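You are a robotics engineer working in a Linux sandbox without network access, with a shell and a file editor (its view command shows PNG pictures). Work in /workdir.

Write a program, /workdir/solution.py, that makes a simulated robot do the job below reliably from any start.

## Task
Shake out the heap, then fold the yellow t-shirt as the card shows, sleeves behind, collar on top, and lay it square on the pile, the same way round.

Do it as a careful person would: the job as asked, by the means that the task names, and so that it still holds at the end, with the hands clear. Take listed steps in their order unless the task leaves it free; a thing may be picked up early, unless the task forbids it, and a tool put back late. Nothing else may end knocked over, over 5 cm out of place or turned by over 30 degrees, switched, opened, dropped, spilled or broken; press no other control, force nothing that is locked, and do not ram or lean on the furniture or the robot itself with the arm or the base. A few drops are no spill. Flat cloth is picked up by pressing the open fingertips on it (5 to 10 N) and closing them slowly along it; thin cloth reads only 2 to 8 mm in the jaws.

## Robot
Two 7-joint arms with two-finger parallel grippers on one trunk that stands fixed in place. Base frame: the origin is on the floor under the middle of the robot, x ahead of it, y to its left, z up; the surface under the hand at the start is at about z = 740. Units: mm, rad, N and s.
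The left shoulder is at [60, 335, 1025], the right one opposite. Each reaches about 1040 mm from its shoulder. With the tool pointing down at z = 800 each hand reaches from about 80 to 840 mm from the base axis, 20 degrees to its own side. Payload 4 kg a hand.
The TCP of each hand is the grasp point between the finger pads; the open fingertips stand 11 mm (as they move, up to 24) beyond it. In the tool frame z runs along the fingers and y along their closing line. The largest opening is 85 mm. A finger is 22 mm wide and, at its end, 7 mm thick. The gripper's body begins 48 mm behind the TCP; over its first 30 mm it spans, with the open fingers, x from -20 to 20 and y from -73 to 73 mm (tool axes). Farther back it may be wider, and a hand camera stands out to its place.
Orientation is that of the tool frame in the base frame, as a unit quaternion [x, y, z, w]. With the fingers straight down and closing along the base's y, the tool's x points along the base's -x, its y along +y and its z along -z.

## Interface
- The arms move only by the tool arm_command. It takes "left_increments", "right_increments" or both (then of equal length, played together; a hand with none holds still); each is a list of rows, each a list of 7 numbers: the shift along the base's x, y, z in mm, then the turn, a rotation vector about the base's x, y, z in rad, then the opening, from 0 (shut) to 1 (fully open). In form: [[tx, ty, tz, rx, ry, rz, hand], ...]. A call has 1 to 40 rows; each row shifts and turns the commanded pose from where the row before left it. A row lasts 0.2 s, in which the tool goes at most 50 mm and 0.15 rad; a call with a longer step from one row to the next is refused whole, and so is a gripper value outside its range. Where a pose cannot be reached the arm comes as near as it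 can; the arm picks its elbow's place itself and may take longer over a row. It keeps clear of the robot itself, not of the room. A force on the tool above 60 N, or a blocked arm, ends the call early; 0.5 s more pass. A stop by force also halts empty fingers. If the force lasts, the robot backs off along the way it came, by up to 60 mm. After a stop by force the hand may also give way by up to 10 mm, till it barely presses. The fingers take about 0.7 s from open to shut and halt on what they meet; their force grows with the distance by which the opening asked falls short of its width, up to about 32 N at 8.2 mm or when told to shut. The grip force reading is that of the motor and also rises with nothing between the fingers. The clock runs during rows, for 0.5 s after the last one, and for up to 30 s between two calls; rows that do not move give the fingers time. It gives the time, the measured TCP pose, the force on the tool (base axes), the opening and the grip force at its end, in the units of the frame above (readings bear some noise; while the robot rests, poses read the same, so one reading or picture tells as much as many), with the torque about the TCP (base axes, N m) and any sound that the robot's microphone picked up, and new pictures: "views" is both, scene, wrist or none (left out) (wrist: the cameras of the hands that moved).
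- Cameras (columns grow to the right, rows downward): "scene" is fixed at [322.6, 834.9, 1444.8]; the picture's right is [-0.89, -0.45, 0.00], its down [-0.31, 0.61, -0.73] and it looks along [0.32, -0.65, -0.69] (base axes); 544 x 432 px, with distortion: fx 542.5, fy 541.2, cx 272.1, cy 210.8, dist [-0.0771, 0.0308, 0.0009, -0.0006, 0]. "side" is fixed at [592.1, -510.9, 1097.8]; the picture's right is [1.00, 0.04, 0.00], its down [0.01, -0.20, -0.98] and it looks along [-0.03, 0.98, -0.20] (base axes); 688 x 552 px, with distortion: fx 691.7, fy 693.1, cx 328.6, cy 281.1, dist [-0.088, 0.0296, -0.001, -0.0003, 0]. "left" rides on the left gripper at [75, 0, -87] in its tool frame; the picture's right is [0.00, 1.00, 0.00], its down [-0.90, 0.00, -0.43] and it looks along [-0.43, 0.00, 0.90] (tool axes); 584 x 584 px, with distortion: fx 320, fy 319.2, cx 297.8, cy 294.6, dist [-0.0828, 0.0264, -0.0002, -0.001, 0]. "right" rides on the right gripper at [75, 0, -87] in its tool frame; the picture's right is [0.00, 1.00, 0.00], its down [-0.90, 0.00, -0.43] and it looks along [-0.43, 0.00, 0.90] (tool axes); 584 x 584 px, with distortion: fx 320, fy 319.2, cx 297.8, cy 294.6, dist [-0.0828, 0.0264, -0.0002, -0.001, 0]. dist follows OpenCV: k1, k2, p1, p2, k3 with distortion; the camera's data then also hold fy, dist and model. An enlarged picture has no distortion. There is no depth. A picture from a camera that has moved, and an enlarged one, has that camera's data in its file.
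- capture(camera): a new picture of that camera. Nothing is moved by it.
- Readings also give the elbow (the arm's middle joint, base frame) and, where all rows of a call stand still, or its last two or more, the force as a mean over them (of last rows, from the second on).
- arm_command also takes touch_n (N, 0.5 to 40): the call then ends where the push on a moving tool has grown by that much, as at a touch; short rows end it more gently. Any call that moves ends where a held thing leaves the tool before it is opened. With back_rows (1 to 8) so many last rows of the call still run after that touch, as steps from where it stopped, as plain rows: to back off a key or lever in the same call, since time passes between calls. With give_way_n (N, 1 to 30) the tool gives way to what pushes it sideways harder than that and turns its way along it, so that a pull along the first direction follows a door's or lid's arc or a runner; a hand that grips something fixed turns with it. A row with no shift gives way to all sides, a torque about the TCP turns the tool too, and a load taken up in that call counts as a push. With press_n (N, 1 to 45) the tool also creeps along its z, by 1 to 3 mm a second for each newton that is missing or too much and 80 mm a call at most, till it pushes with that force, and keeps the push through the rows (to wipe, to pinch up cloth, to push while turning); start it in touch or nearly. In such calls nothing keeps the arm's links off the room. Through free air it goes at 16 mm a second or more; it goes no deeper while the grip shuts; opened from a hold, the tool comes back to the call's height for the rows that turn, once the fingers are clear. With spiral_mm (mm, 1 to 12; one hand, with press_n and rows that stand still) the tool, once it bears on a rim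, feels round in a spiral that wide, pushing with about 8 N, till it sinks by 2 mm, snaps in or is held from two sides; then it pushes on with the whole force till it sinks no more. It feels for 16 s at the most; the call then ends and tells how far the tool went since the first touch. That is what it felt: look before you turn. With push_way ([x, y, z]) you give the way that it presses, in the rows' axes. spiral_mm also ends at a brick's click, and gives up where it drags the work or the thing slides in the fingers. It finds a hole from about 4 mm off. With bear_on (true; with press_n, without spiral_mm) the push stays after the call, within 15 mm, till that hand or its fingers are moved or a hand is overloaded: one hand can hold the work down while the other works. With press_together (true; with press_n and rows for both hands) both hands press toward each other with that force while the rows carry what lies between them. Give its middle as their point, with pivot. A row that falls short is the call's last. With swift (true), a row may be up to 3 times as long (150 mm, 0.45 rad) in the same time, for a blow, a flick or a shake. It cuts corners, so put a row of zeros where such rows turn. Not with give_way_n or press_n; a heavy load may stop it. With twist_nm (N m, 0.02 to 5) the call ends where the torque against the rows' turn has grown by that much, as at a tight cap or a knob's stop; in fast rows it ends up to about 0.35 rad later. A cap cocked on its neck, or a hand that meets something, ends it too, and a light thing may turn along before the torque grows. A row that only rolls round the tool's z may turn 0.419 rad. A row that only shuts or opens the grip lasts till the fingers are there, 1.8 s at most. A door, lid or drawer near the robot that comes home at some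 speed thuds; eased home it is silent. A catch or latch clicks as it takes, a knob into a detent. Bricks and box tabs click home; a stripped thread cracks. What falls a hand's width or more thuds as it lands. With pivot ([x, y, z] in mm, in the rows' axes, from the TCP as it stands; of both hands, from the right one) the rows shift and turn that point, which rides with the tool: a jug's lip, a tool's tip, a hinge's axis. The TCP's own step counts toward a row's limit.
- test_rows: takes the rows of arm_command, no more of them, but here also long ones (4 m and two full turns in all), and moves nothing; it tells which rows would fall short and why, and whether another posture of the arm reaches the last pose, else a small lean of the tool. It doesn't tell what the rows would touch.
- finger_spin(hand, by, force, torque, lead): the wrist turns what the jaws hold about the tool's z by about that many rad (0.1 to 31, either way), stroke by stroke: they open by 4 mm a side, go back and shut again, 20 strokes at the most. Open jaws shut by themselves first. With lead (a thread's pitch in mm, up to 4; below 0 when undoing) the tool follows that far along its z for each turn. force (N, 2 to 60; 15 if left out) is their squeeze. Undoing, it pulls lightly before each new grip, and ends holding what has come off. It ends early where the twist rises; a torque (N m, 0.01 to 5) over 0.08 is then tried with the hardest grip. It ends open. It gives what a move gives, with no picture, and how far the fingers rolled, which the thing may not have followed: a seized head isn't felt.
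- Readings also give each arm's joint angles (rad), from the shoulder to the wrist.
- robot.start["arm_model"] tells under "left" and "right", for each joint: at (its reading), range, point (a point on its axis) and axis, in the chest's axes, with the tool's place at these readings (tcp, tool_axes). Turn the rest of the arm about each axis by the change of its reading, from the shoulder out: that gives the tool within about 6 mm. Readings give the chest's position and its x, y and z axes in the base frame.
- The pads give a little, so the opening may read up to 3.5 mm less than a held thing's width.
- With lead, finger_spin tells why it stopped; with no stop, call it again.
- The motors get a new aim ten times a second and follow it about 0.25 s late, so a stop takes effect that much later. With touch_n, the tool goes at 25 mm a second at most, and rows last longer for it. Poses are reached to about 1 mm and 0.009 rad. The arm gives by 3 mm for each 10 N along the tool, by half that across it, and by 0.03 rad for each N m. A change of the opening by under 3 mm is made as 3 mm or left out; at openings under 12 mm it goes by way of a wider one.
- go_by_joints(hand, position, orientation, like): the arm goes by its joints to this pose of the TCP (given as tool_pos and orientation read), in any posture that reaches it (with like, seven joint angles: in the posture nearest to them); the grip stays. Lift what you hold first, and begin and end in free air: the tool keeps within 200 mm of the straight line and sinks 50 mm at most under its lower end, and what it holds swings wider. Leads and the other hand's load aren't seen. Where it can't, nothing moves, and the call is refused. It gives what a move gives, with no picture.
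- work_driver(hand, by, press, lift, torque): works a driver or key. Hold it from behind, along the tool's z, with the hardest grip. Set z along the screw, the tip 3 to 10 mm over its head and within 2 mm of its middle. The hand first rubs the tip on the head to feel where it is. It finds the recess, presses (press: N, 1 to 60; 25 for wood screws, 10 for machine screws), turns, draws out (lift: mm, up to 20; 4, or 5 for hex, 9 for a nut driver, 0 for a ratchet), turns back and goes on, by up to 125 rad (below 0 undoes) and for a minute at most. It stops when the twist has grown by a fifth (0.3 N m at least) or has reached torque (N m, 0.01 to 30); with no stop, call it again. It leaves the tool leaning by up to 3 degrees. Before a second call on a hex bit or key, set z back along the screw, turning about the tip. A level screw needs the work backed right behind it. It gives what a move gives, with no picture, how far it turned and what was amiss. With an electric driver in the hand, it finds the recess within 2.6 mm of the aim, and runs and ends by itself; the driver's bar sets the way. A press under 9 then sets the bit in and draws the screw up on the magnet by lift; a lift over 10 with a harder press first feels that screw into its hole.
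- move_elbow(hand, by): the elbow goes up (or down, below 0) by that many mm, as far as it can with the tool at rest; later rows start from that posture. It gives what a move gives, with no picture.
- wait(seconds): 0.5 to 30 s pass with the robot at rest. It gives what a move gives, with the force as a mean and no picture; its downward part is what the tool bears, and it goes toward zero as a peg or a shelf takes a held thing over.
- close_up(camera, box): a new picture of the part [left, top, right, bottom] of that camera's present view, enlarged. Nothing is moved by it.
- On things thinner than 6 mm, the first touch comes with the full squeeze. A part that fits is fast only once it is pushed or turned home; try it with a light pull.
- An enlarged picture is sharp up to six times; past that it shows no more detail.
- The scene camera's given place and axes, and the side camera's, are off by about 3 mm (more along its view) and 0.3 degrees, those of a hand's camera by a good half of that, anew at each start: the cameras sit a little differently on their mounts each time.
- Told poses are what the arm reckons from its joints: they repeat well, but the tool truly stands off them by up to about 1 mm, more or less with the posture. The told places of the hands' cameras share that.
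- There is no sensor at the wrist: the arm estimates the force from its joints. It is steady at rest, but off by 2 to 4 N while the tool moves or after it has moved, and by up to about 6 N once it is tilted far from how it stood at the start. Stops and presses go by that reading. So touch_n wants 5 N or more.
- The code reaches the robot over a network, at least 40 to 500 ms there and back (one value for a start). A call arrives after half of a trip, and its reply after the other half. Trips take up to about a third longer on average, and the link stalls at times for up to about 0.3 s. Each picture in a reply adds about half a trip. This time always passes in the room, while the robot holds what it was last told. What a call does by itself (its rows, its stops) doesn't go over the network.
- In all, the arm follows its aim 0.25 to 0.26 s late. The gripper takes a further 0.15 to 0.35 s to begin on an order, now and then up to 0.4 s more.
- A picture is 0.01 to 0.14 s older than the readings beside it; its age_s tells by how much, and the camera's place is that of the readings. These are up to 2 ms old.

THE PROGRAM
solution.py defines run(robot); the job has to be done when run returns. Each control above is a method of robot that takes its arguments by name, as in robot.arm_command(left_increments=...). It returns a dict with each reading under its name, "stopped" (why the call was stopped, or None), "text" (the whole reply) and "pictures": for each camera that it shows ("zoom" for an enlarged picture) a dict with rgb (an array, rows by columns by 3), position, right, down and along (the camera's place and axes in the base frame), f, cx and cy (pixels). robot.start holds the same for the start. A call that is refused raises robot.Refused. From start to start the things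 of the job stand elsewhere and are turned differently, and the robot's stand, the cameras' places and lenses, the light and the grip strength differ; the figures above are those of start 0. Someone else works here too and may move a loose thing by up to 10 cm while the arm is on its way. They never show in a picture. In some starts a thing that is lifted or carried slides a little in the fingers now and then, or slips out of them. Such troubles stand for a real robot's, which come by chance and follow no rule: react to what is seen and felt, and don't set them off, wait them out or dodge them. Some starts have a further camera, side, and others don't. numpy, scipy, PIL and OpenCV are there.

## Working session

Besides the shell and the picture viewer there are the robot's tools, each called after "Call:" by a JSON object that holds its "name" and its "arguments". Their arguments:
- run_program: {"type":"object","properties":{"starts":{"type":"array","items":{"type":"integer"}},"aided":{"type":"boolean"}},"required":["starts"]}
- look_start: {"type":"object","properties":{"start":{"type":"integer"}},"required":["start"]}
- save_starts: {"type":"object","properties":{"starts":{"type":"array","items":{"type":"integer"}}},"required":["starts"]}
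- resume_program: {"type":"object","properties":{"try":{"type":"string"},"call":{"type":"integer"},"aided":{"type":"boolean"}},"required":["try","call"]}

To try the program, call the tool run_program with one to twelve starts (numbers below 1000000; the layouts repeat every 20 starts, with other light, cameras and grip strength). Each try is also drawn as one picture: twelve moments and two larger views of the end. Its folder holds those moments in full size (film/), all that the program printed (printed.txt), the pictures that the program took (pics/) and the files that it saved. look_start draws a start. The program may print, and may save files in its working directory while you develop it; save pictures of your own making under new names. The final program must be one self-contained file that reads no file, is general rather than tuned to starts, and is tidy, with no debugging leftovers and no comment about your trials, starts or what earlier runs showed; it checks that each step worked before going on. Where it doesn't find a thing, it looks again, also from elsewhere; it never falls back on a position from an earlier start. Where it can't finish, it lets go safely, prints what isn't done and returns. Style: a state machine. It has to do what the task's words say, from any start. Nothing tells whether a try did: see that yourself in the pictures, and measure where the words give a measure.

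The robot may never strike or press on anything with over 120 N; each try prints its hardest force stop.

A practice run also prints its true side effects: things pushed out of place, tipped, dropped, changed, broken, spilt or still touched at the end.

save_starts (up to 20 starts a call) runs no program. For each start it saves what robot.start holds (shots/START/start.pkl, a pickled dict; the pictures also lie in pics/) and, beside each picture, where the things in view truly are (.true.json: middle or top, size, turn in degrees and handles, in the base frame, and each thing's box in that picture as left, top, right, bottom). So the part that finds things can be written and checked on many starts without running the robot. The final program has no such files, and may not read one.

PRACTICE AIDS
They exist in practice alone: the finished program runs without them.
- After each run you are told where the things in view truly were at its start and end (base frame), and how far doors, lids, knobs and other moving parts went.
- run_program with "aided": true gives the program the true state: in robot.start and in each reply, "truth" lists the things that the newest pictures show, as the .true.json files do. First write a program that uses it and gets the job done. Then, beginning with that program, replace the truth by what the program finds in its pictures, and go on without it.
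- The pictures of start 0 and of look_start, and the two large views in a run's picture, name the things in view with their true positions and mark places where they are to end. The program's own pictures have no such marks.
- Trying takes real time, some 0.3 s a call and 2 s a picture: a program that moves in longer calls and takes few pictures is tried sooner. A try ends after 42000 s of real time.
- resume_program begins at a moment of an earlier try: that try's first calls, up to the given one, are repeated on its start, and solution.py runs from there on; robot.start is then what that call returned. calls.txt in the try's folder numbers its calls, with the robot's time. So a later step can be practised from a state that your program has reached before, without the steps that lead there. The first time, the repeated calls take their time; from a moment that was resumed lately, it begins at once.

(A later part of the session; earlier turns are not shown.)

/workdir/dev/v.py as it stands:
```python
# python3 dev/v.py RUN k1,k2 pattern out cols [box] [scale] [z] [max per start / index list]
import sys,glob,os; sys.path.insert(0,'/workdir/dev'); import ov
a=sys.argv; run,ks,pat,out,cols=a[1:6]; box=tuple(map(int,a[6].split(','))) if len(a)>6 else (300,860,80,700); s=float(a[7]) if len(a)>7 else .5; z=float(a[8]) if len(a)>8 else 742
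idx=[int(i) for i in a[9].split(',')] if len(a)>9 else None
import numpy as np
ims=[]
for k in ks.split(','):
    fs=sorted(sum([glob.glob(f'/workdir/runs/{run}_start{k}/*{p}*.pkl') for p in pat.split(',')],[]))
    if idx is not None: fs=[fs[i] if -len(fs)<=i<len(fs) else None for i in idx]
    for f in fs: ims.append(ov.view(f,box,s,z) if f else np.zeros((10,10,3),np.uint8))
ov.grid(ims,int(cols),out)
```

```bash
cd /workdir && cat dev/fake.py; cat dev/p3.py; cat runs/006_start14/log.txt | head -80
```

```text
# dry-run harness: kinematic stand-in for the robot, to catch coding errors and reach/collision trouble before a slow run
import pickle, json, sys, os, numpy as np, copy
from scipy.spatial.transform import Rotation as Rot
class Refused(Exception): pass
SH={'left':np.array([60,333,1025.]),'right':np.array([60,-333,1025.])}
def spheres(h,p,q):
    x,y,z=q.apply(np.eye(3)); W=p-309.5*z; d=W-SH[h]; L=np.linalg.norm(d); e=d/L
    a=(L*L+420.8**2-314.4**2)/(2*L); up=np.array([0,0,1.])-e*e[2]; up/=np.linalg.norm(up)
    E=SH[h]+a*e+up*np.sqrt(max(420.8**2-a*a,0)); S=[]
    for A,B,r,nm in((SH[h]-[0,0,150],SH[h],48,'base'),(SH[h],E,48,'upper'),(E,W,42,'fore'),(W,p-100*z,42,'wrist'),(p-70*z-25*y,p-70*z+25*y,30,'palm'),(p-40*z,p+10*z,18,'finger')):
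        S+=[(A+(B-A)*f,r,nm) for f in np.linspace(0,1,9)]
    S+=[(p+75*x-92*z,24,'cam'),(p+58*x-170*z,34,'vis')]
    f=(W-E)/np.linalg.norm(W-E); bend=np.arccos(np.clip(f@z,-1,1))
    o=f-z*(f@z); j7=np.degrees(np.arctan2(o@y,o@x))
    return S,L,bend,j7
class Fake:
    Refused=Refused
    def __init__(s,k):
        s.start=pickle.load(open(f'/workdir/shots/{k}/start.pkl','rb'))
        s.start['truth']=json.load(open(f'/workdir/shots/{k}/pics/000_right.true.json'))['things']+json.load(open(f'/workdir/shots/{k}/pics/000_left.true.json'))['things']
        s.st=copy.copy(s.start); s.st['text']=''; s.n=0
    def arm_command(s,**kw):
        st=copy.copy(s.st); k=3 if kw.get('swift') else 1
        R={h:kw.get(h+'_increments') for h in SH}; n={len(r) for r in R.values() if r is not None}; assert len(n)==1; n=n.pop(); assert 1<=n<=40
        p={h:np.array(st[h+'_tool_pos']) for h in SH}; q={h:Rot.from_quat(st[h+'_orientation']) for h in SH}; warn={}
        for i in range(n):
            S={}
            for h in SH:
                if R[h] is not None:
                    r=R[h][i]; assert np.linalg.norm(r[:3])<=50*k and np.linalg.norm(r[3:6])<=.15*k and 0<=r[6]<=1,r
                    p[h]=p[h]+r[:3];q[h]=Rot.from_rotvec(r[3:6])*q[h]; st[h+'_grip_width']=max(3,85*r[6])
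                S[h],L,bend,j7=spheres(h,p[h],q[h])
                if L>727: warn[h+' reach']=round(L)
                if bend>2.04: warn[h+' bend']=round(bend,2)
                if bend<.2 and bend<warn.get(h+' sing',9): warn[h+' sing']=round(bend,2)
                if abs(j7)>172 and s.n>0: warn[h+' j7']=round(j7)
                for c,r,nm in S[h][36:]:
                    if nm in('cam','vis','palm') and c[2]-r<745 and c[0]>330: warn[h+' low '+nm]=round(c[2]-r)
            A=np.array([c for c,_,_ in S['left']]);B=np.array([c for c,_,_ in S['right']])
            D=np.linalg.norm(A[:,None]-B[None],axis=2)-np.array([r for _,r,_ in S['left']])[:,None]-np.array([r for _,r,_ in S['right']])[None]
            a,b=np.unravel_index(D.argmin(),D.shape)
            if D.min()<25 and D.min()<warn.get('gap',(99,))[0]: warn['gap']=(round(D.min()),S['left'][a][2],S['right'][b][2],i,n)
        for h in SH: st[h+'_tool_pos']=[round(float(x),2) for x in p[h]];st[h+'_orientation']=list(q[h].as_quat())
        st['text']=('WARN '+str(warn)) if warn else ''
        st['time_s']+=.2*n+.5; s.st=st; s.n+=1; return st
    def capture(s,camera): return s.st
    def close_up(s,camera,box): return {'pictures':{'zoom':s.st['pictures'][camera]}}
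    def wait(s,seconds): return s.st
# start: hem x, centre y, variants
VAR={2:dict(hx=790,yc=350,lay='drag',fold='perp',top='top',tw=50),
     5:dict(hx=780,yc=375,lay='slope',fold='par',top='side',tw=44),
     8:dict(hx=785,yc=360,lay='slope',fold='perp',top='diag',tw=60),
     12:dict(hx=790,yc=375,lay='drag',fold='single',top='top',tw=70),
     16:dict(hx=790,yc=350,lay='drag',fold='par',top='top',tw=35),
     0:dict(hx=750,yc=360,lay='slope',fold='par',top='clamp',tw=60),
     6:dict(hx=750,yc=360,lay='drag',fold='perp',top='clamp',tw=60),
     9:dict(hx=780,yc=330,lay='fast',fold='single',top='side',tw=44),
     14:dict(hx=780,yc=360,lay='fast',fold='perp',top='side',tw=35),
     15:dict(hx=750,yc=360,lay='fast',fold='par',top='clamp',tw=60),
     17:dict(hx=750,yc=350,lay='slope',fold='perp',top='clamp',tw=60),
     10:dict(hx=750,yc=350,lay='drag',fold='par',top='diag',tw=45)}
def look(R,name,y=390):
    R.path([{'left':pose((490,y),1200,0,(8,0)),'right':pose((400,-60),1050,45,unit(45)*15),'grip':1.0}],tag='look '+name)
    R.keep(name+'_wide',R.shot('left')); R.note(name)
    R.keep(name+'_zoom',R.zoom('left',[115,0,485,370]))
    return R.shirt()
def tension(R):
    e=nrm(R.P['left'][:3]-R.P['right'][:3])
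    return (np.array(R.last['right_wrist_force'])-np.array(R.last['left_wrist_force']))@e/2
def pair(mid,z,ang,sep,yl,yr,ll=(0,0),lr=(0,0)):
    d=unit(ang)*sep/2; mid=np.array(mid,float)
    return {'left':reach('left',pose(mid+d,z,yl,ll)),'right':reach('right',pose(mid-d,z,yr,lr))}
def s1(R,v):
    t=look(R,'heap',430); s=sorted(t['own_corners'][2:],key=lambda p:p[1])
    pr=np.array(s[0][:2]); pl=np.array(s[1][:2]); ang=head(pl-pr)
    T={'left':pinch_pose('left',pl,ang+90,yawnear=ang),'right':pinch_pose('right',pr,ang+90)}
    R.pinch(T,50,high=130)
    yl,yr=T['left'][3]-ang+90,T['right'][3]
    sep=300
    R.path([{**{h:R.at(h,(0,0,50)) for h in H},'step':25},pair((520,380),1130,90,sep,yl,yr)],tag='lift')
    while sep<520:
        R.say('     tension',sep,round(tension(R),1))
        if tension(R)>2.2 and sep>340: sep-=25; break
        sep+=40; R.path([pair((520,380),1130,90,sep,yl,yr)],tag='spread')
    w=[pair((520,380),1130,90,sep,yl,yr)]
    for dx in(-70,0,-70,0): w+=[{h:w[0][h]+[dx,0,0,0,0,0] for h in H},{h:None for h in H}]
    R.path(w,tag='shake',swift=True,step=140)
    R.shot('scene');R.note('hang')
    R.path([pair((535,280),1110,45,sep,yl-45,yr,lr=unit(70)*35),pair((535,170),1060,5,sep,yl-80,yr,ll=unit(-20)*20,lr=unit(75)*36),
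            pair((535,300),900,0,sep-20,yl-85,yr,ll=unit(0)*20,lr=unit(75)*36),pair((535,470),780,0,310,yl-85,yr,ll=unit(0)*20,lr=unit(75)*36)],tag='lay side')
    R.release(H,60)
def s2(R,v):
    t=look(R,'s1',380); c=np.array(t['own_corners'])[:,:2]
    # face down with the hem far has own corner 0 on the left
    a,b=c[0],c[1]; e=nrm(a-b); n=np.array([-e[1],e[0]]); n*=np.sign(n@(np.array(t['centre'][:2])-(a+b)/2))
    if np.linalg.norm(a-b)<240: R.say('no hem'); return False
    pl,pr=a-e*22+n*16,b+e*22+n*16; ang=head(e)
    if ang<-90: ang+=360
    near=ang<90
    T={'left':pinch_pose('left',pl,ang+90,tilt=0,toward=None,yawnear=90),
       'right':pinch_pose('right',pr,ang+90+(40 if near else 45),tilt=36,toward=55)}
    R.say('     T',T,ang)
    R.pinch(T,40)
    sep=np.linalg.norm(pl-pr)-6; mid=(pl+pr)/2
    yl=T['left'][3]+90-ang; yl=float(np.clip(yl,-140,150)); yr=T['right'][3]+(90-ang)*.5
    yc=v['yc']; hx=v['hx']-18
    R.path([{**{h:R.at(h,(0,0,40)) for h in H},'step':20},
            pair((mid+[520,yc])/2,930,(ang*.4+54),sep,T['left'][3]*.4+yl*.6,T['right'][3]*.4+yr*.6,lr=unit(60)*20),
            pair((480,yc),1220,90,sep,yl,yr)],tag='lift hem')
    w=[pair((480,yc),1220,90,sep,yl,yr)]
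    for dx in(-70,0): w+=[{h:w[0][h]+[dx,0,0,0,0,0] for h in H},{h:None for h in H}]
    R.path(w,tag='shake',swift=True,step=140)
    R.keep('hang_scene',R.shot('scene'));R.note('hang');R.keep('hang_side',R.shot('side'))
    end=lambda x,z:pair((x,yc),z,90,sep,yl,yr,ll=(20,0))
    if v['lay']=='drag':
        R.path([pair((290,yc),1200,90,sep,yl,yr),pair((290,yc),900,90,sep,yl,yr),pair((400,yc),800,90,sep,yl,yr),end(hx-40,775),{**end(hx,754),'step':20}],tag='lay far')
    elif v['lay']=='slope':
        R.path([pair((290,yc),1200,90,sep,yl,yr),pair((300,yc),1090,90,sep,yl,yr),end(hx-40,790),{**end(hx,754),'step':20}],tag='lay far')
    else:
        R.path([pair((290,yc),1200,90,sep,yl,yr),pair((290,yc),1050,90,sep,yl,yr),{**end(hx-60,800),'step':110},{**end(hx,754),'step':30}],tag='lay far',swift=True)
    R.release(H,40,{h:(0,0,25) for h in H})
    return True
def frame(t):
    c=np.array(t['own_corners'])[:,:2]; o=(c[0]+c[1])/2; u=nrm(np.array(t['neck'][:2])-o); n=np.array([u[1],-u[0]])
    return o,u,n,np.linalg.norm(np.array(t['neck'][:2])-o)+12,c
def arc(R,goal,height,n=9,tag='fold'):
    S={h:R.P[h].copy() for h in goal}; ways=[]
    for i in range(1,n+1):
        a=math.pi*i/n; f=(1-math.cos(a))/2*.6+.4*i/n; w={}
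        for h in goal:
            P=S[h]+(goal[h]-S[h])*f; P[2]+=height[h]*math.sin(a); w[h]=reach(h,P)
        ways.append(w)
    R.path(ways,tag=tag)
def side(R,v,F,sg):
    o,u,n,L,_=F; out=n*sg; line=88; take=8; mode=v['fold']; oh=head(out)
    if mode=='par':
        ph=o+u*22+out*146; ah=146-8-line
        TH=pinch_pose('left',ph,head(u),yawnear=-90)
    else:
        ph=o+u*20+out*146; TH=pinch_pose('left',ph,oh,tilt=28,toward=0); ah=146-18-line
    GH=TH.copy(); GH[:2]-=out*(2*ah-take); GH[2]=TABLE+20; GH[4:]=out*35+(0 if mode=='par' else np.array([25,0]))
    if mode=='single':
        ps=o+u*(L-100)+out*222; TS=pinch_pose('left',ps,oh,yawnear=0); a=222-18-line
        R.pinch({'left':TS},40); GS=TS.copy(); GS[:2]-=out*(2*a-take); GS[2]=TABLE+20; GS[4:]=out*35
        arc(R,{'left':GS},{'left':a*.6}); R.release(['left'],40,{'left':(*(-out*25),15)})
        t=look(R,f'sleeve{sg}'); c=np.array(t['own_corners'])[:2,:2]; k=c[np.argmax(c@out)]
        TH[:2]=k+u*20-out*14; R.pinch({'left':TH},36); arc(R,{'left':GH},{'left':ah*.7},n=6); R.release(['left'],36,{'left':(*(-out*25),15)})
        return
    vs=200 if sg>0 else 215
    ps=o+u*(L-(78 if sg>0 else 92))+out*vs; TS=pinch_pose('right',ps,head(u),tilt=22,toward=70,maxtilt=66)
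    if TS is None: R.say('sleeve out of reach',ps); ps-=out*25; vs-=25; TS=pinch_pose('right',ps,head(u),tilt=48,toward=70,maxtilt=70)
    a=vs-12-line; GS=TS.copy(); GS[:2]-=out*(2*a-take); GS[2]=TABLE+22; GS[4:]=unit(65)*35
    if mode=='par' and sg<0:
        TS=pinch_pose('left',ps,head(u),yawnear=90); TH=pinch_pose('right',ph,head(u),maxtilt=50)
        GS=TS.copy(); GS[:2]-=out*(2*a-take); GS[2]=TABLE+22; GS[4:]=out*35
        GH=TH.copy(); GH[:2]-=out*(2*(ah-6)-take); GH[2]=TABLE+20
        R.say('     T',TH,TS); R.pinch({'left':TS,'right':TH},{'left':44,'right':36})
        arc(R,{'left':GS,'right':GH},{'right':ah*.7,'left':a*.6}); R.keep(f'fold{sg}_scene',R.shot('scene'))
        R.release(H,40,{'left':(*(-out*25),15),'right':(*(-out*15),25)}); return
    if mode=='par': GH[4:]+=[20,0]; TH=pinch_pose('left',ph,-45,tilt=25,toward=45)
    GH[3]=TH[3]
    R.say('     T',TH,TS)
    R.pinch({'left':TH,'right':TS},{'left':36,'right':44})
    arc(R,{'left':GH,'right':GS},{'left':ah*.7,'right':a*.6})
    R.keep(f'fold{sg}_scene',R.shot('scene'))
    R.release(H,40,{'left':(*(-out*25),15),'right':(*(-out*15),25)})
def hemup(R,v,F,t):
    o,u,n,L,_=F; c=np.array(t['own_corners'])[:2,:2]; top=np.array(t['neck'][:2])+u*12
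    hem=top-u*((top-c.mean(0))@u)
    pl,pr=hem+u*14+n*55,hem+u*16-n*55
    T={'left':pinch_pose('left',pl,head(u),tilt=14,toward=-90,yawnear=90),'right':pinch_pose('right',pr,head(u),maxtilt=58)}
    R.say('     T',T); R.pinch(T,44)
    d=(top-hem)@u-10-2*32+0
    G={h:T[h].copy() for h in H}
    for h in H: G[h][:2]+=u*d; G[h][2]=TABLE+28
    G['left'][4:]=(0,-16); G['right'][4:]=unit(80)*18
    arc(R,G,{h:110 for h in H},n=12)
    R.keep('hem_scene',R.shot('scene'))
    R.release(H,44,{h:(*(u*25),20) for h in H})
def turn(R,v,F,t):
    o,u,n,L,_=F; top=np.array(t['neck'][:2])+u*10; m=v['top']; w=v['tw']
    R.shot('right'); pile=R.shirt('blue'); pc=np.array(pile['centre'][:2]); pu=unit(pile['yaw']+90)
    if m=='clamp':
        sep=130; inset=36
        T={'left':pose(top-u*inset+n*sep/2,TABLE+12,90,(26,-26)),'right':pose(top-u*inset-n*sep/2,TABLE+12,90,(24,34))}
        back={h:T[h]+[-50,0,0,0,0,0] for h in H}
        R.path([{**{h:reach(h,back[h]+[0,0,120,0,0,0]) for h in H},'grip':w/85},back,{**T,'step':17},{h:None for h in H},{**{h:None for h in H},'grip':0}],tag='clamp')
    else:
        if m=='top':
            sep=130; inset=w/2-6; lines=(head(u),head(u)); yn=(90,90)
        elif m=='side':
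            sep=180-2*(w/2-8); inset=28; lines=(head(n),head(n)); yn=(0,0)
        else:
            sep=180-2*(w*.35-2); inset=w*.35+2; lines=(head(u)-45,head(u)+45); yn=(45,135)
        T={'left':pinch_pose('left',top-u*inset+n*sep/2,lines[0],tilt=0 if m=='side' else 14,toward=None if m=='side' else -90,yawnear=yn[0]),
           'right':pinch_pose('right',top-u*inset-n*sep/2,lines[1],tilt=0 if m=='side' else 20,toward=None if m=='side' else 90,yawnear=yn[1])}
        R.say('     T',T); R.pinch(T,w,force=9,z0=TABLE+10)
        if m=='top': inset=w-6
    R.keep('top_left',R.shot('left'));R.keep('top_right',R.shot('right'))
    sep=np.linalg.norm((R.P['left']-R.P['right'])[:2])-(8 if m=='side' else 0)
    a0=head(n); a1=head(pu)+90; yl,yr=R.P['left'][3],R.P['right'][3]; d=a1-a0
    mid=(R.P['left'][:2]+R.P['right'][:2])/2; free=220-inset
    pn=np.array([-pu[1],pu[0]]); Z=pile['foot_top_z'][1]
    at=lambda s,z:pair(pc+pu*s,z,a1,sep,yl+d,yr+d,ll=-pn*18,lr=pn*18)
    ways=[{**pair(mid-u*8,TABLE+45,a0,sep,yl,yr,ll=R.P['left'][4:],lr=R.P['right'][4:]),'step':18},
          pair(mid-u*60,TABLE+140,a0,sep,yl,yr,ll=(0,-18),lr=(0,25)),pair(mid-u*110,Z+free+35,a0,sep,yl,yr,ll=(0,-18),lr=(0,25)),at(-125,Z+free+30)]
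    R.path(ways,tag='carry')
    R.keep('carry_scene',R.shot('scene'));R.note('carry');R.keep('carry_side',R.shot('side'))
    ways=[{**at(-105,Z+free),'step':20}]
    for k in range(1,9):
        f=k/8; ways.append(at(-105+(free-5)*f**.85,Z+22+(free-22)*(1-f)))
    R.path(ways,tag='lay pile')
    R.keep('laid_scene',R.shot('scene'));R.note('laid')
    R.release(H,max(w,50),{h:(*(pu*25),25) for h in H})
    R.path([{'left':pose((490,390),1100,0,(8,0)),'right':reach('right',pose(pc+[-40,0],1060,30,unit(30)*10)),'grip':1.0}],tag='look end')
    R.keep('end_wide',R.shot('right')); R.note('end'); R.keep('end_zoom',R.zoom('right',[130,20,470,360])); R.keep('end_scene',R.shot('scene')); R.keep('end_side',R.shot('side'))
def run(robot):
    R=Rig(robot); k=which(robot); v=VAR[k]; R.say(k,v)
    s1(R,v)
    if not s2(R,v): return
    t=look(R,'flat'); F=frame(t)
    if t['lies_open']<0.8 or F[3]<390: return
    side(R,v,F,-1); t=look(R,'side1')
    c=np.array(t['own_corners'])[:,:2]; o,u,n,L,_=F
    side(R,v,(c[0]-n*160,u,n,L,c),1); t=look(R,'side2')
    hemup(R,v,F,t); t=look(R,'packet')
    turn(R,v,F,t)
14 {'SIDE_SKEW': 0, 'SIDE_OVER': 40, 'HEM_GRIP': (26, 7), 'STRIP_GRIP': (28, 8), 'PACKET_GRIP': (60, 20)}
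[survey] #1 t=5 real=20 l:[491, 399, 1200] F[-1, -1, 2] w85.2 g0 r:[410, -121, 1059] F[0, 2, 0] w85.2 g0
[survey.find_pile] #3 t=7 real=31 r:[400, -80, 1119] F[-1, 0, 0] w85.2 g0
[survey.find_pile.view_pile] #5 t=9 real=40 r:[517, -137, 1130] F[-2, 0, 0] w85.2 g0
[survey.find_pile.view_pile] #8 t=11 real=54 r:[518, -8, 1130] F[-1, 0, 0] w85.2 g0
     pile ([577, -6], -20.1, 219, 184) 787.7 edge 347.0 place ([757, 329], -4.0)
[assess.look] #11 t=15 real=72 l:[491, 389, 1200] F[-2, -2, 2] w85.2 g0 r:[411, -120, 1059] F[0, 1, 2] w85.2 g0
     truth 09_assess_leftzoom {'corners': [[667, 395, 742], [498, 539, 744], [468, 490, 744], [617, 322, 748]], 'top_z': 851.0, 'own_corners': [[490, 435, 741], [562, 444, 741], [618, 341, 741], [514, 516, 741]], 'lies_open': 0.2, 'neck': [653, 417, 745]}
     assess SHAKE hem None face_up False top None laid None
[shake.pinch] #15 t=21 real=132 l:[507, 517, 746] F[0, -1, 1] w50.4 g0 r:[613, 338, 753] F[0, -2, 2] w50.4 g0
[shake.pinch] #16 t=25 real=412 l:[506, 516, 746] F[-3, 0, 8] w4.4 g44 r:[612, 339, 749] F[-2, -3, 7] w2.3 g44
[shake] #17 t=28 real=609 l:[519, 515, 1127] F[0, -1, 0] w4.4 g44 r:[519, 245, 1124] F[-2, 0, 1] w2.3 g44
[shake] #18 t=29 real=659 l:[520, 532, 1126] F[0, -1, -1] w4.4 g44 r:[520, 227, 1124] F[0, 1, 0] w2.3 g43
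[shake] #19 t=30 real=709 l:[520, 549, 1126] F[1, -3, 0] w4.4 g44 r:[520, 210, 1125] F[0, 0, 1] w2.3 g44
[shake] #20 t=31 real=762 l:[520, 566, 1126] F[0, -2, 0] w4.4 g44 r:[520, 192, 1124] F[0, 1, 1] w2.3 g44
[shake] #21 t=32 real=817 l:[520, 585, 1126] F[-1, -3, -1] w4.4 g44 r:[520, 176, 1125] F[0, 2, 2] w2.3 g44
[shake.shake_between] #22 t=35 real=974 l:[520, 572, 1127] F[0, -1, 0] w4.4 g44 r:[520, 188, 1125] F[0, 1, 0] w2.3 g44
[shake] #23 t=41 real=1293 l:[690, 501, 776] F[-1, 0, 1] w4.0 g44 r:[380, 498, 775] F[1, 0, 1] w2.3 g43
[shake.let_go] #24 t=44 real=1375 l:[690, 501, 875] F[0, -1, 0] w60.1 g0 r:[380, 500, 875] F[1, -1, 2] w60.5 g0
[assess.look] #25 t=49 real=1394 l:[492, 391, 1195] F[-1, 0, 2] w85.2 g0 r:[410, -120, 1055] F[1, 2, 2] w85.2 g0
     truth 12_assess_leftzoom {'corners': [[733, 256, 751], [706, 519, 774], [363, 542, 748], [416, 237, 745]], 'top_z': 800.0, 'own_corners': [[733, 256, 751], [429, 252, 741], [370, 524, 761], [688, 505, 770]], 'lies_open': 0.57, 'neck': [531, 368, 747]}
     assess SPREAD hem ([578, 225], -83.1) face_up False top None laid None
[spread.pinch] #29 t=54 real=1438 l:[716, 260, 745] F[-1, -2, -1] w26.0 g0 r:[438, 232, 746] F[1, 0, 3] w26.0 g0
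[spread.pinch] #30 t=60 real=1779 l:[718, 261, 744] F[-3, 0, 7] w2.0 g44 r:[438, 233, 745] F[0, 0, 7] w4.4 g7
[spread] #31 t=65 real=1947 l:[478, 507, 1213] F[-1, -1, 0] w2.0 g44 r:[480, 228, 1216] F[-1, 1, 1] w4.0 g5
[spread.shake_between] #32 t=69 real=2033 l:[479, 507, 1214] F[0, -2, 0] w2.0 g44 r:[480, 229, 1217] F[0, -1, 0] w4.0 g5
[spread] #33 t=73 real=2149 l:[745, 467, 751] F[-2, -1, 1] w1.6 g44 r:[726, 189, 754] F[-1, 1, 1] w4.0 g6
[spread.let_go] #34 t=76 real=2200 l:[745, 467, 851] F[-1, -1, 1] w25.6 g0 r:[727, 189, 853] F[-2, 1, 0] w26.0 g0
[assess.look] #35 t=80 real=2215 l:[490, 388, 1194] F[-2, 0, 1] w85.2 g0 r:[410, -122, 1057] F[-1, 0, 1] w84.8 g0
     truth 15_assess_leftzoom {'corners': [[732, 169, 749], [757, 482, 745], [430, 556, 744], [416, 89, 751]], 'top_z': 766.0, 'own_corners': [[757, 482, 745], [736, 186, 742], [416, 89, 751], [438, 547, 751]], 'lies_open': 0.95, 'neck': [335, 324, 742]}
     assess FOLD_SIDES hem ([754, 322], -0.2) face_up False top ([317, 329], -1.3) laid [317.99969893 359.82176124]
     side -1 92.0 top ([317, 329], -1.3) [[-142, -209, -245, -208, -163, -160, -160, -159, -158, -157], [133, 197, 234, 217, 161, 160, 159, 158, 158, 160]]
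[fold_sides.fold_side.pinch] #39 t=85 real=2262 l:[420, 89, 745] F[-2, -1, 5] w31.6 g0
[fold_sides.fold_side.pinch] #40 t=88 real=2390 l:[421, 90, 745] F[-1, 1, 7] w2.0 g44
[fold_sides.fold_side] #41 t=91 real=2518 l:[427, 370, 755] F[-1, -2, 2] w2.0 g44
[fold_sides.fold_side.let_go] #42 t=94 real=2615 l:[428, 398, 856] F[0, -2, 1] w32.0 g0
[fold_sides.look] #43 t=96 real=2625 l:[490, 389, 1198] F[0, -1, 2] w85.2 g0 r:[410, -122, 1057] F[0, 2, 2] w84.8 g0
     truth 18_fold_sides_leftzoom {'corners': [[761, 478, 744], [450, 582, 753], [311, 309, 737], [692, 186, 742]], 'top_z': 774.0, 'own_corners': [[761, 478, 744], [692, 186, 742], [422, 392, 764], [452, 569, 751]], 'lies_open': 0.72, 'neck': [332, 355, 737]}
     side 1 102.0 top ([318, 354], -5.3) [[-62, -64, -67, -72, -75, -78, -81, -84, -116, -130], [149, 203, 238, 219, 166, 165, 162, 161, 160, 162]]
[fold_sides.fold_side.pinch] #47 t=102 real=2679 l:[458, 570, 747] F[0, -2, -1] w31.6 g0
[fold_sides.fold_side.pinch] #48 t=104 real=2761 l:[459, 569, 744] F[-1, -4, 7] w2.9 g44
[fold_sides.fold_side] #49 t=108 real=2861 l:[435, 328, 754] F[0, 1, 0] w2.9 g43
[fold_sides.fold_side.let_go] #50 t=110 real=2939 l:[432, 300, 854] F[-1, 1, -2] w32.0 g0
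[fold_sides.look] #51 t=113 real=2960 l:[491, 390, 1195] F[0, 0, -1] w85.2 g0 r:[409, -123, 1056] F[0, 1, 1] w84.8 g0
     truth 21_fold_sides_leftzoom {'corners': [[733, 429, 758], [325, 389, 744], [309, 267, 737], [700, 191, 742]], 'top_z': 772.0, 'own_corners': [[700, 465, 753], [692, 186, 742], [404, 352, 758], [433, 263, 762]], 'lies_open': 0.49, 'neck': [330, 316, 728]}
[put_down] #55 t=117 real=2978 l:[490, 391, 1195] F[0, -1, -2] w40.4 g0 r:[409, -123, 1056] F[0, 1, 1] w40.4 g0
[assess.look] #56 t=119 real=2983 l:[490, 391, 1195] F[0, 0, -2] w85.2 g0 r:[409, -123, 1056] F[0, 1, 1] w85.2 g0
     truth 24_assess_leftzoom {'corners': [[733, 429, 758], [325, 389, 744], [309, 267, 737], [700, 191, 742]], 'top_z': 772.0, 'own_corners': [[700, 465, 753], [692, 186, 742], [404, 352, 758], [433, 263, 762]], 'lies_open': 0.49, 'neck': [330, 316, 728]}
     assess SHAKE hem None face_up False top ([318, 354], -5.3) laid [317.99969893 359.82176124]
[shake.pinch] #60 t=124 real=3012 l:[722, 419, 742] F[0, -2, 3] w50.4 g1 r:[330, 267, 742] F[1, 2, 2] w50.4 g0
[shake.pinch] #61 t=131 real=3230 l:[723, 419, 745] F[0, -1, 7] w4.4 g13 r:[330, 268, 740] F[-1, -1, 8] w4.0 g17
[shake] #62 t=134 real=3310 l:[519, 580, 1125] F[0, -2, 0] w4.4 g11 r:[519, 178, 1125] F[-1, 2, 1] w4.0 g17
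[shake] #63 t=136 real=3350 l:[519, 585, 1125] F[0, -3, 0] w4.4 g12 r:[519, 174, 1126] F[0, 3, 1] w3.2 g44
[shake.shake_between] #64 t=139 real=3413 l:[518, 585, 1124] F[-2, -1, 1] w4.4 g12 r:[520, 174, 1126] F[-1, 1, 0] w3.2 g44
[shake] #65 t=145 real=3525 l:[689, 501, 775] F[-1, -1, 1] w4.4 g12 r:[380, 499, 776] F[0, -1, 1] w3.2 g44
[shake.let_go] #66 t=148 real=3565 l:[689, 500, 875] F[0, 0, 1] w60.5 g0 r:[380, 499, 876] F[0, -1, 2] w60.1 g0
[assess.look] #67 t=152 real=3577 l:[491, 391, 1194] F[-1, -2, 2] w85.2 g0 r:[410, -121, 1057] F[1, 1, 1] w85.2 g0
     truth 27_assess_leftzoom {'corners': [[708, 520, 746], [369, 539, 763], [460, 280, 741], [660, 284, 752]], 'top_z': 788.0, 'own_corners': [[700, 528, 742], [658, 285, 742], [434, 429, 741], [468, 271, 741]], 'lies_open': 0.43, 'neck': [374, 512, 742]}
     assess SHAKE hem None face_up False top ([318, 354], -5.3) laid None
[put_down] #71 t=156 real=3589 l:[491, 391, 1195] F[-1, -2, 2] w40.8 g0 r:[410, -121, 1056] F[1, 1, 1] w40.4 g0
```

```bash
cd /workdir && python3 dev/v.py 006 14,2,12,8 leftzoom out/a.png 5 300,860,80,700 .55 742 0,1,2,3,4
```

```text
(no output)
```

View /workdir/out/a.png

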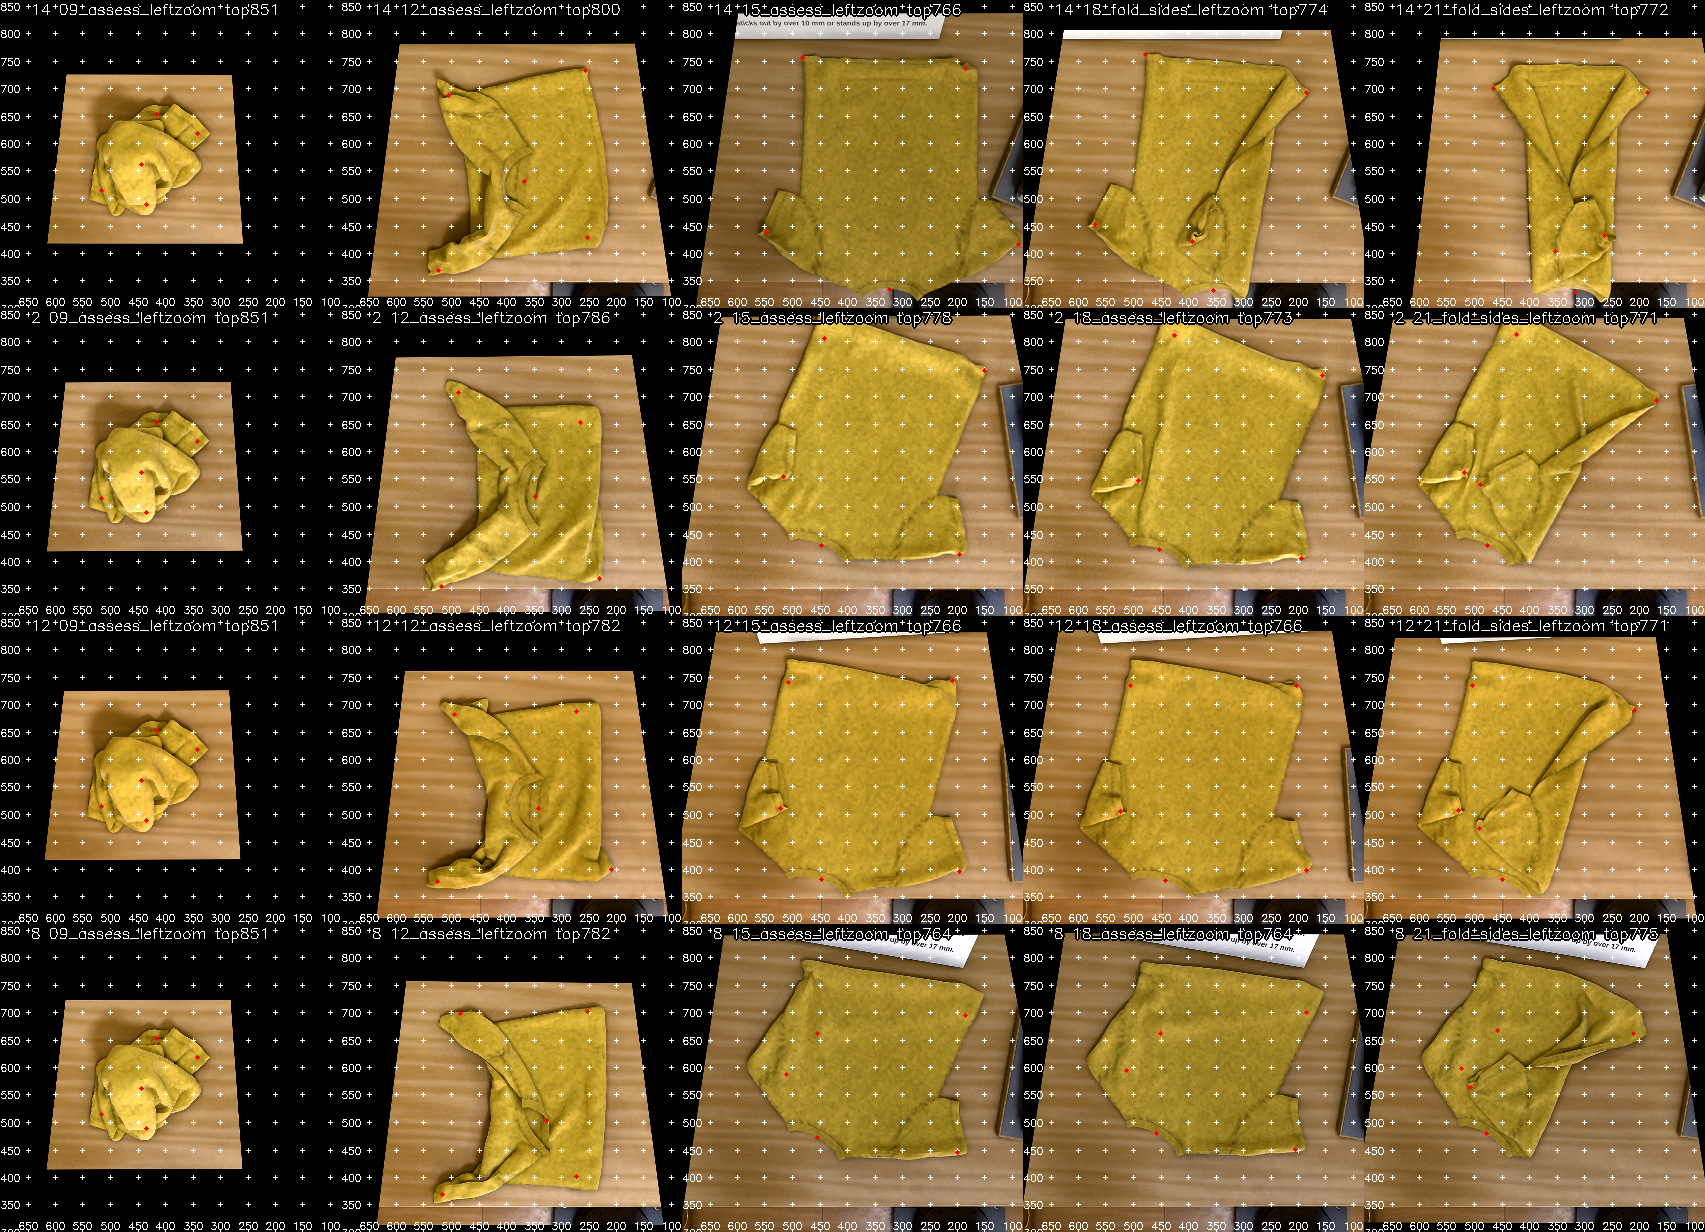

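```bash
cd /workdir && ls runs/004_start14 | head -40; python3 dev/ov.py 004 2,12,8,14,15,0 s1_zoom,flat_zoom,side1_zoom,side2_zoom,packet_zoom out/a.png 5 300,860,80,700 .5 742
```

```text
calls.txt
carry_scene.pkl
carry_side.pkl
end_scene.pkl
end_side.pkl
end_wide.pkl
end_zoom.pkl
film
film.png
flat_wide.pkl
flat_zoom.pkl
fold-1_scene.pkl
fold1_scene.pkl
hang_scene.pkl
hang_side.pkl
heap_wide.pkl
heap_zoom.pkl
hem_scene.pkl
laid_scene.pkl
log.txt
packet_wide.pkl
packet_zoom.pkl
pics
printed.txt
s1_wide.pkl
s1_zoom.pkl
side1_wide.pkl
side1_zoom.pkl
side2_wide.pkl
side2_zoom.pkl
solution.py
top_left.pkl
top_right.pkl
```

View /workdir/out/a.png

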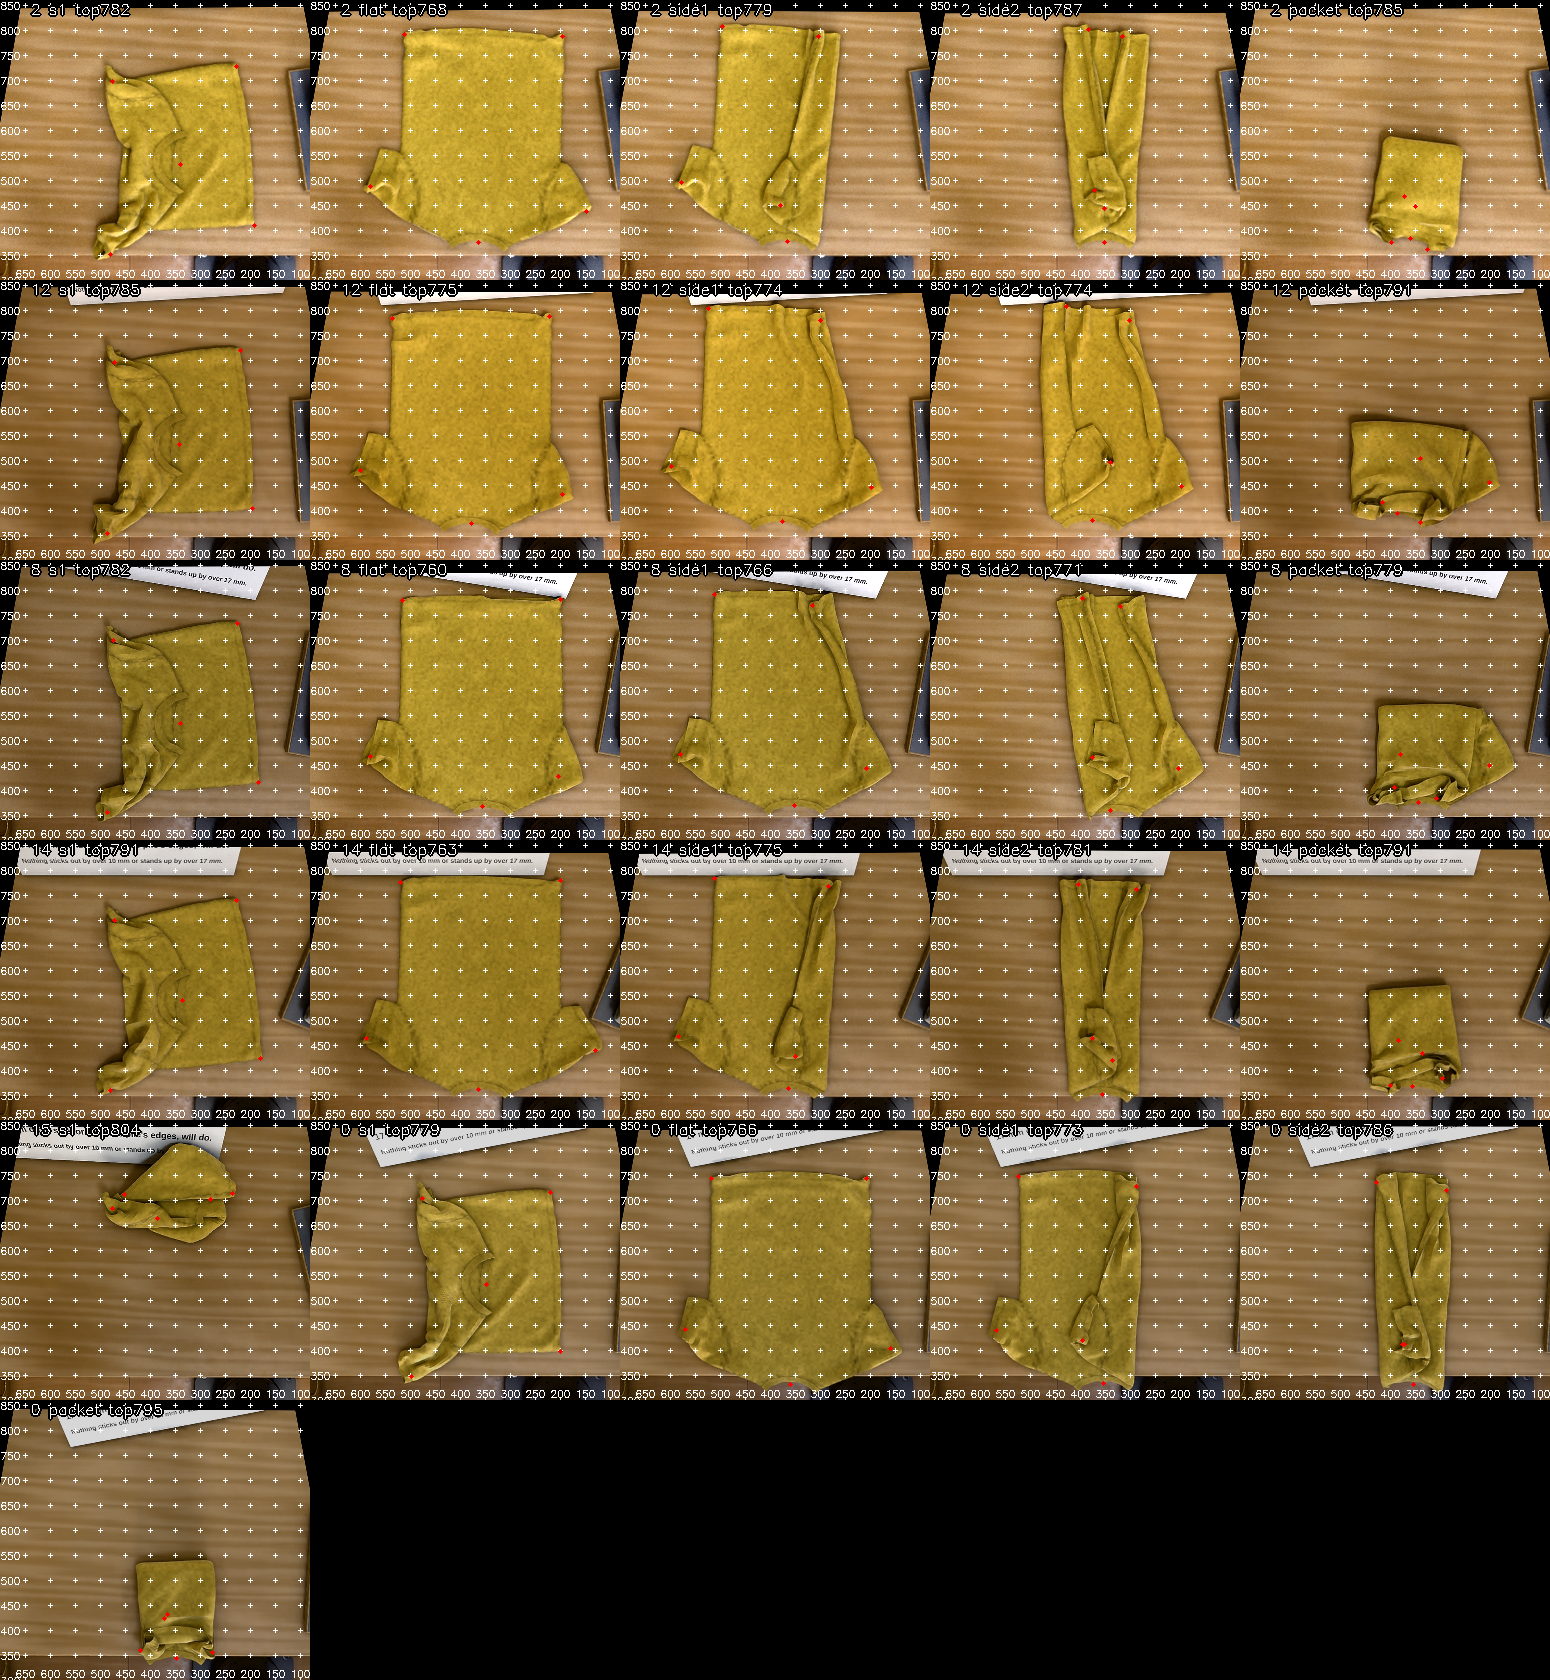

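```bash
cd /workdir && python3 dev/ov.py 004 5,6,9,10,16,17 s1_zoom,flat_zoom out/a.png 6 300,860,80,700 .45 742; python3 dev/v.py 006 5,6,9,16,1,19 assess_leftzoom out/b.png 6 300,860,80,700 .45 742 1,2,3; python3 -c "
import cv2,numpy as np
a=cv2.imread('out/a.png');b=cv2.imread('out/b.png');cv2.imwrite('out/a.png',np.vstack([a,b]))"
```

```text
(no output)
```

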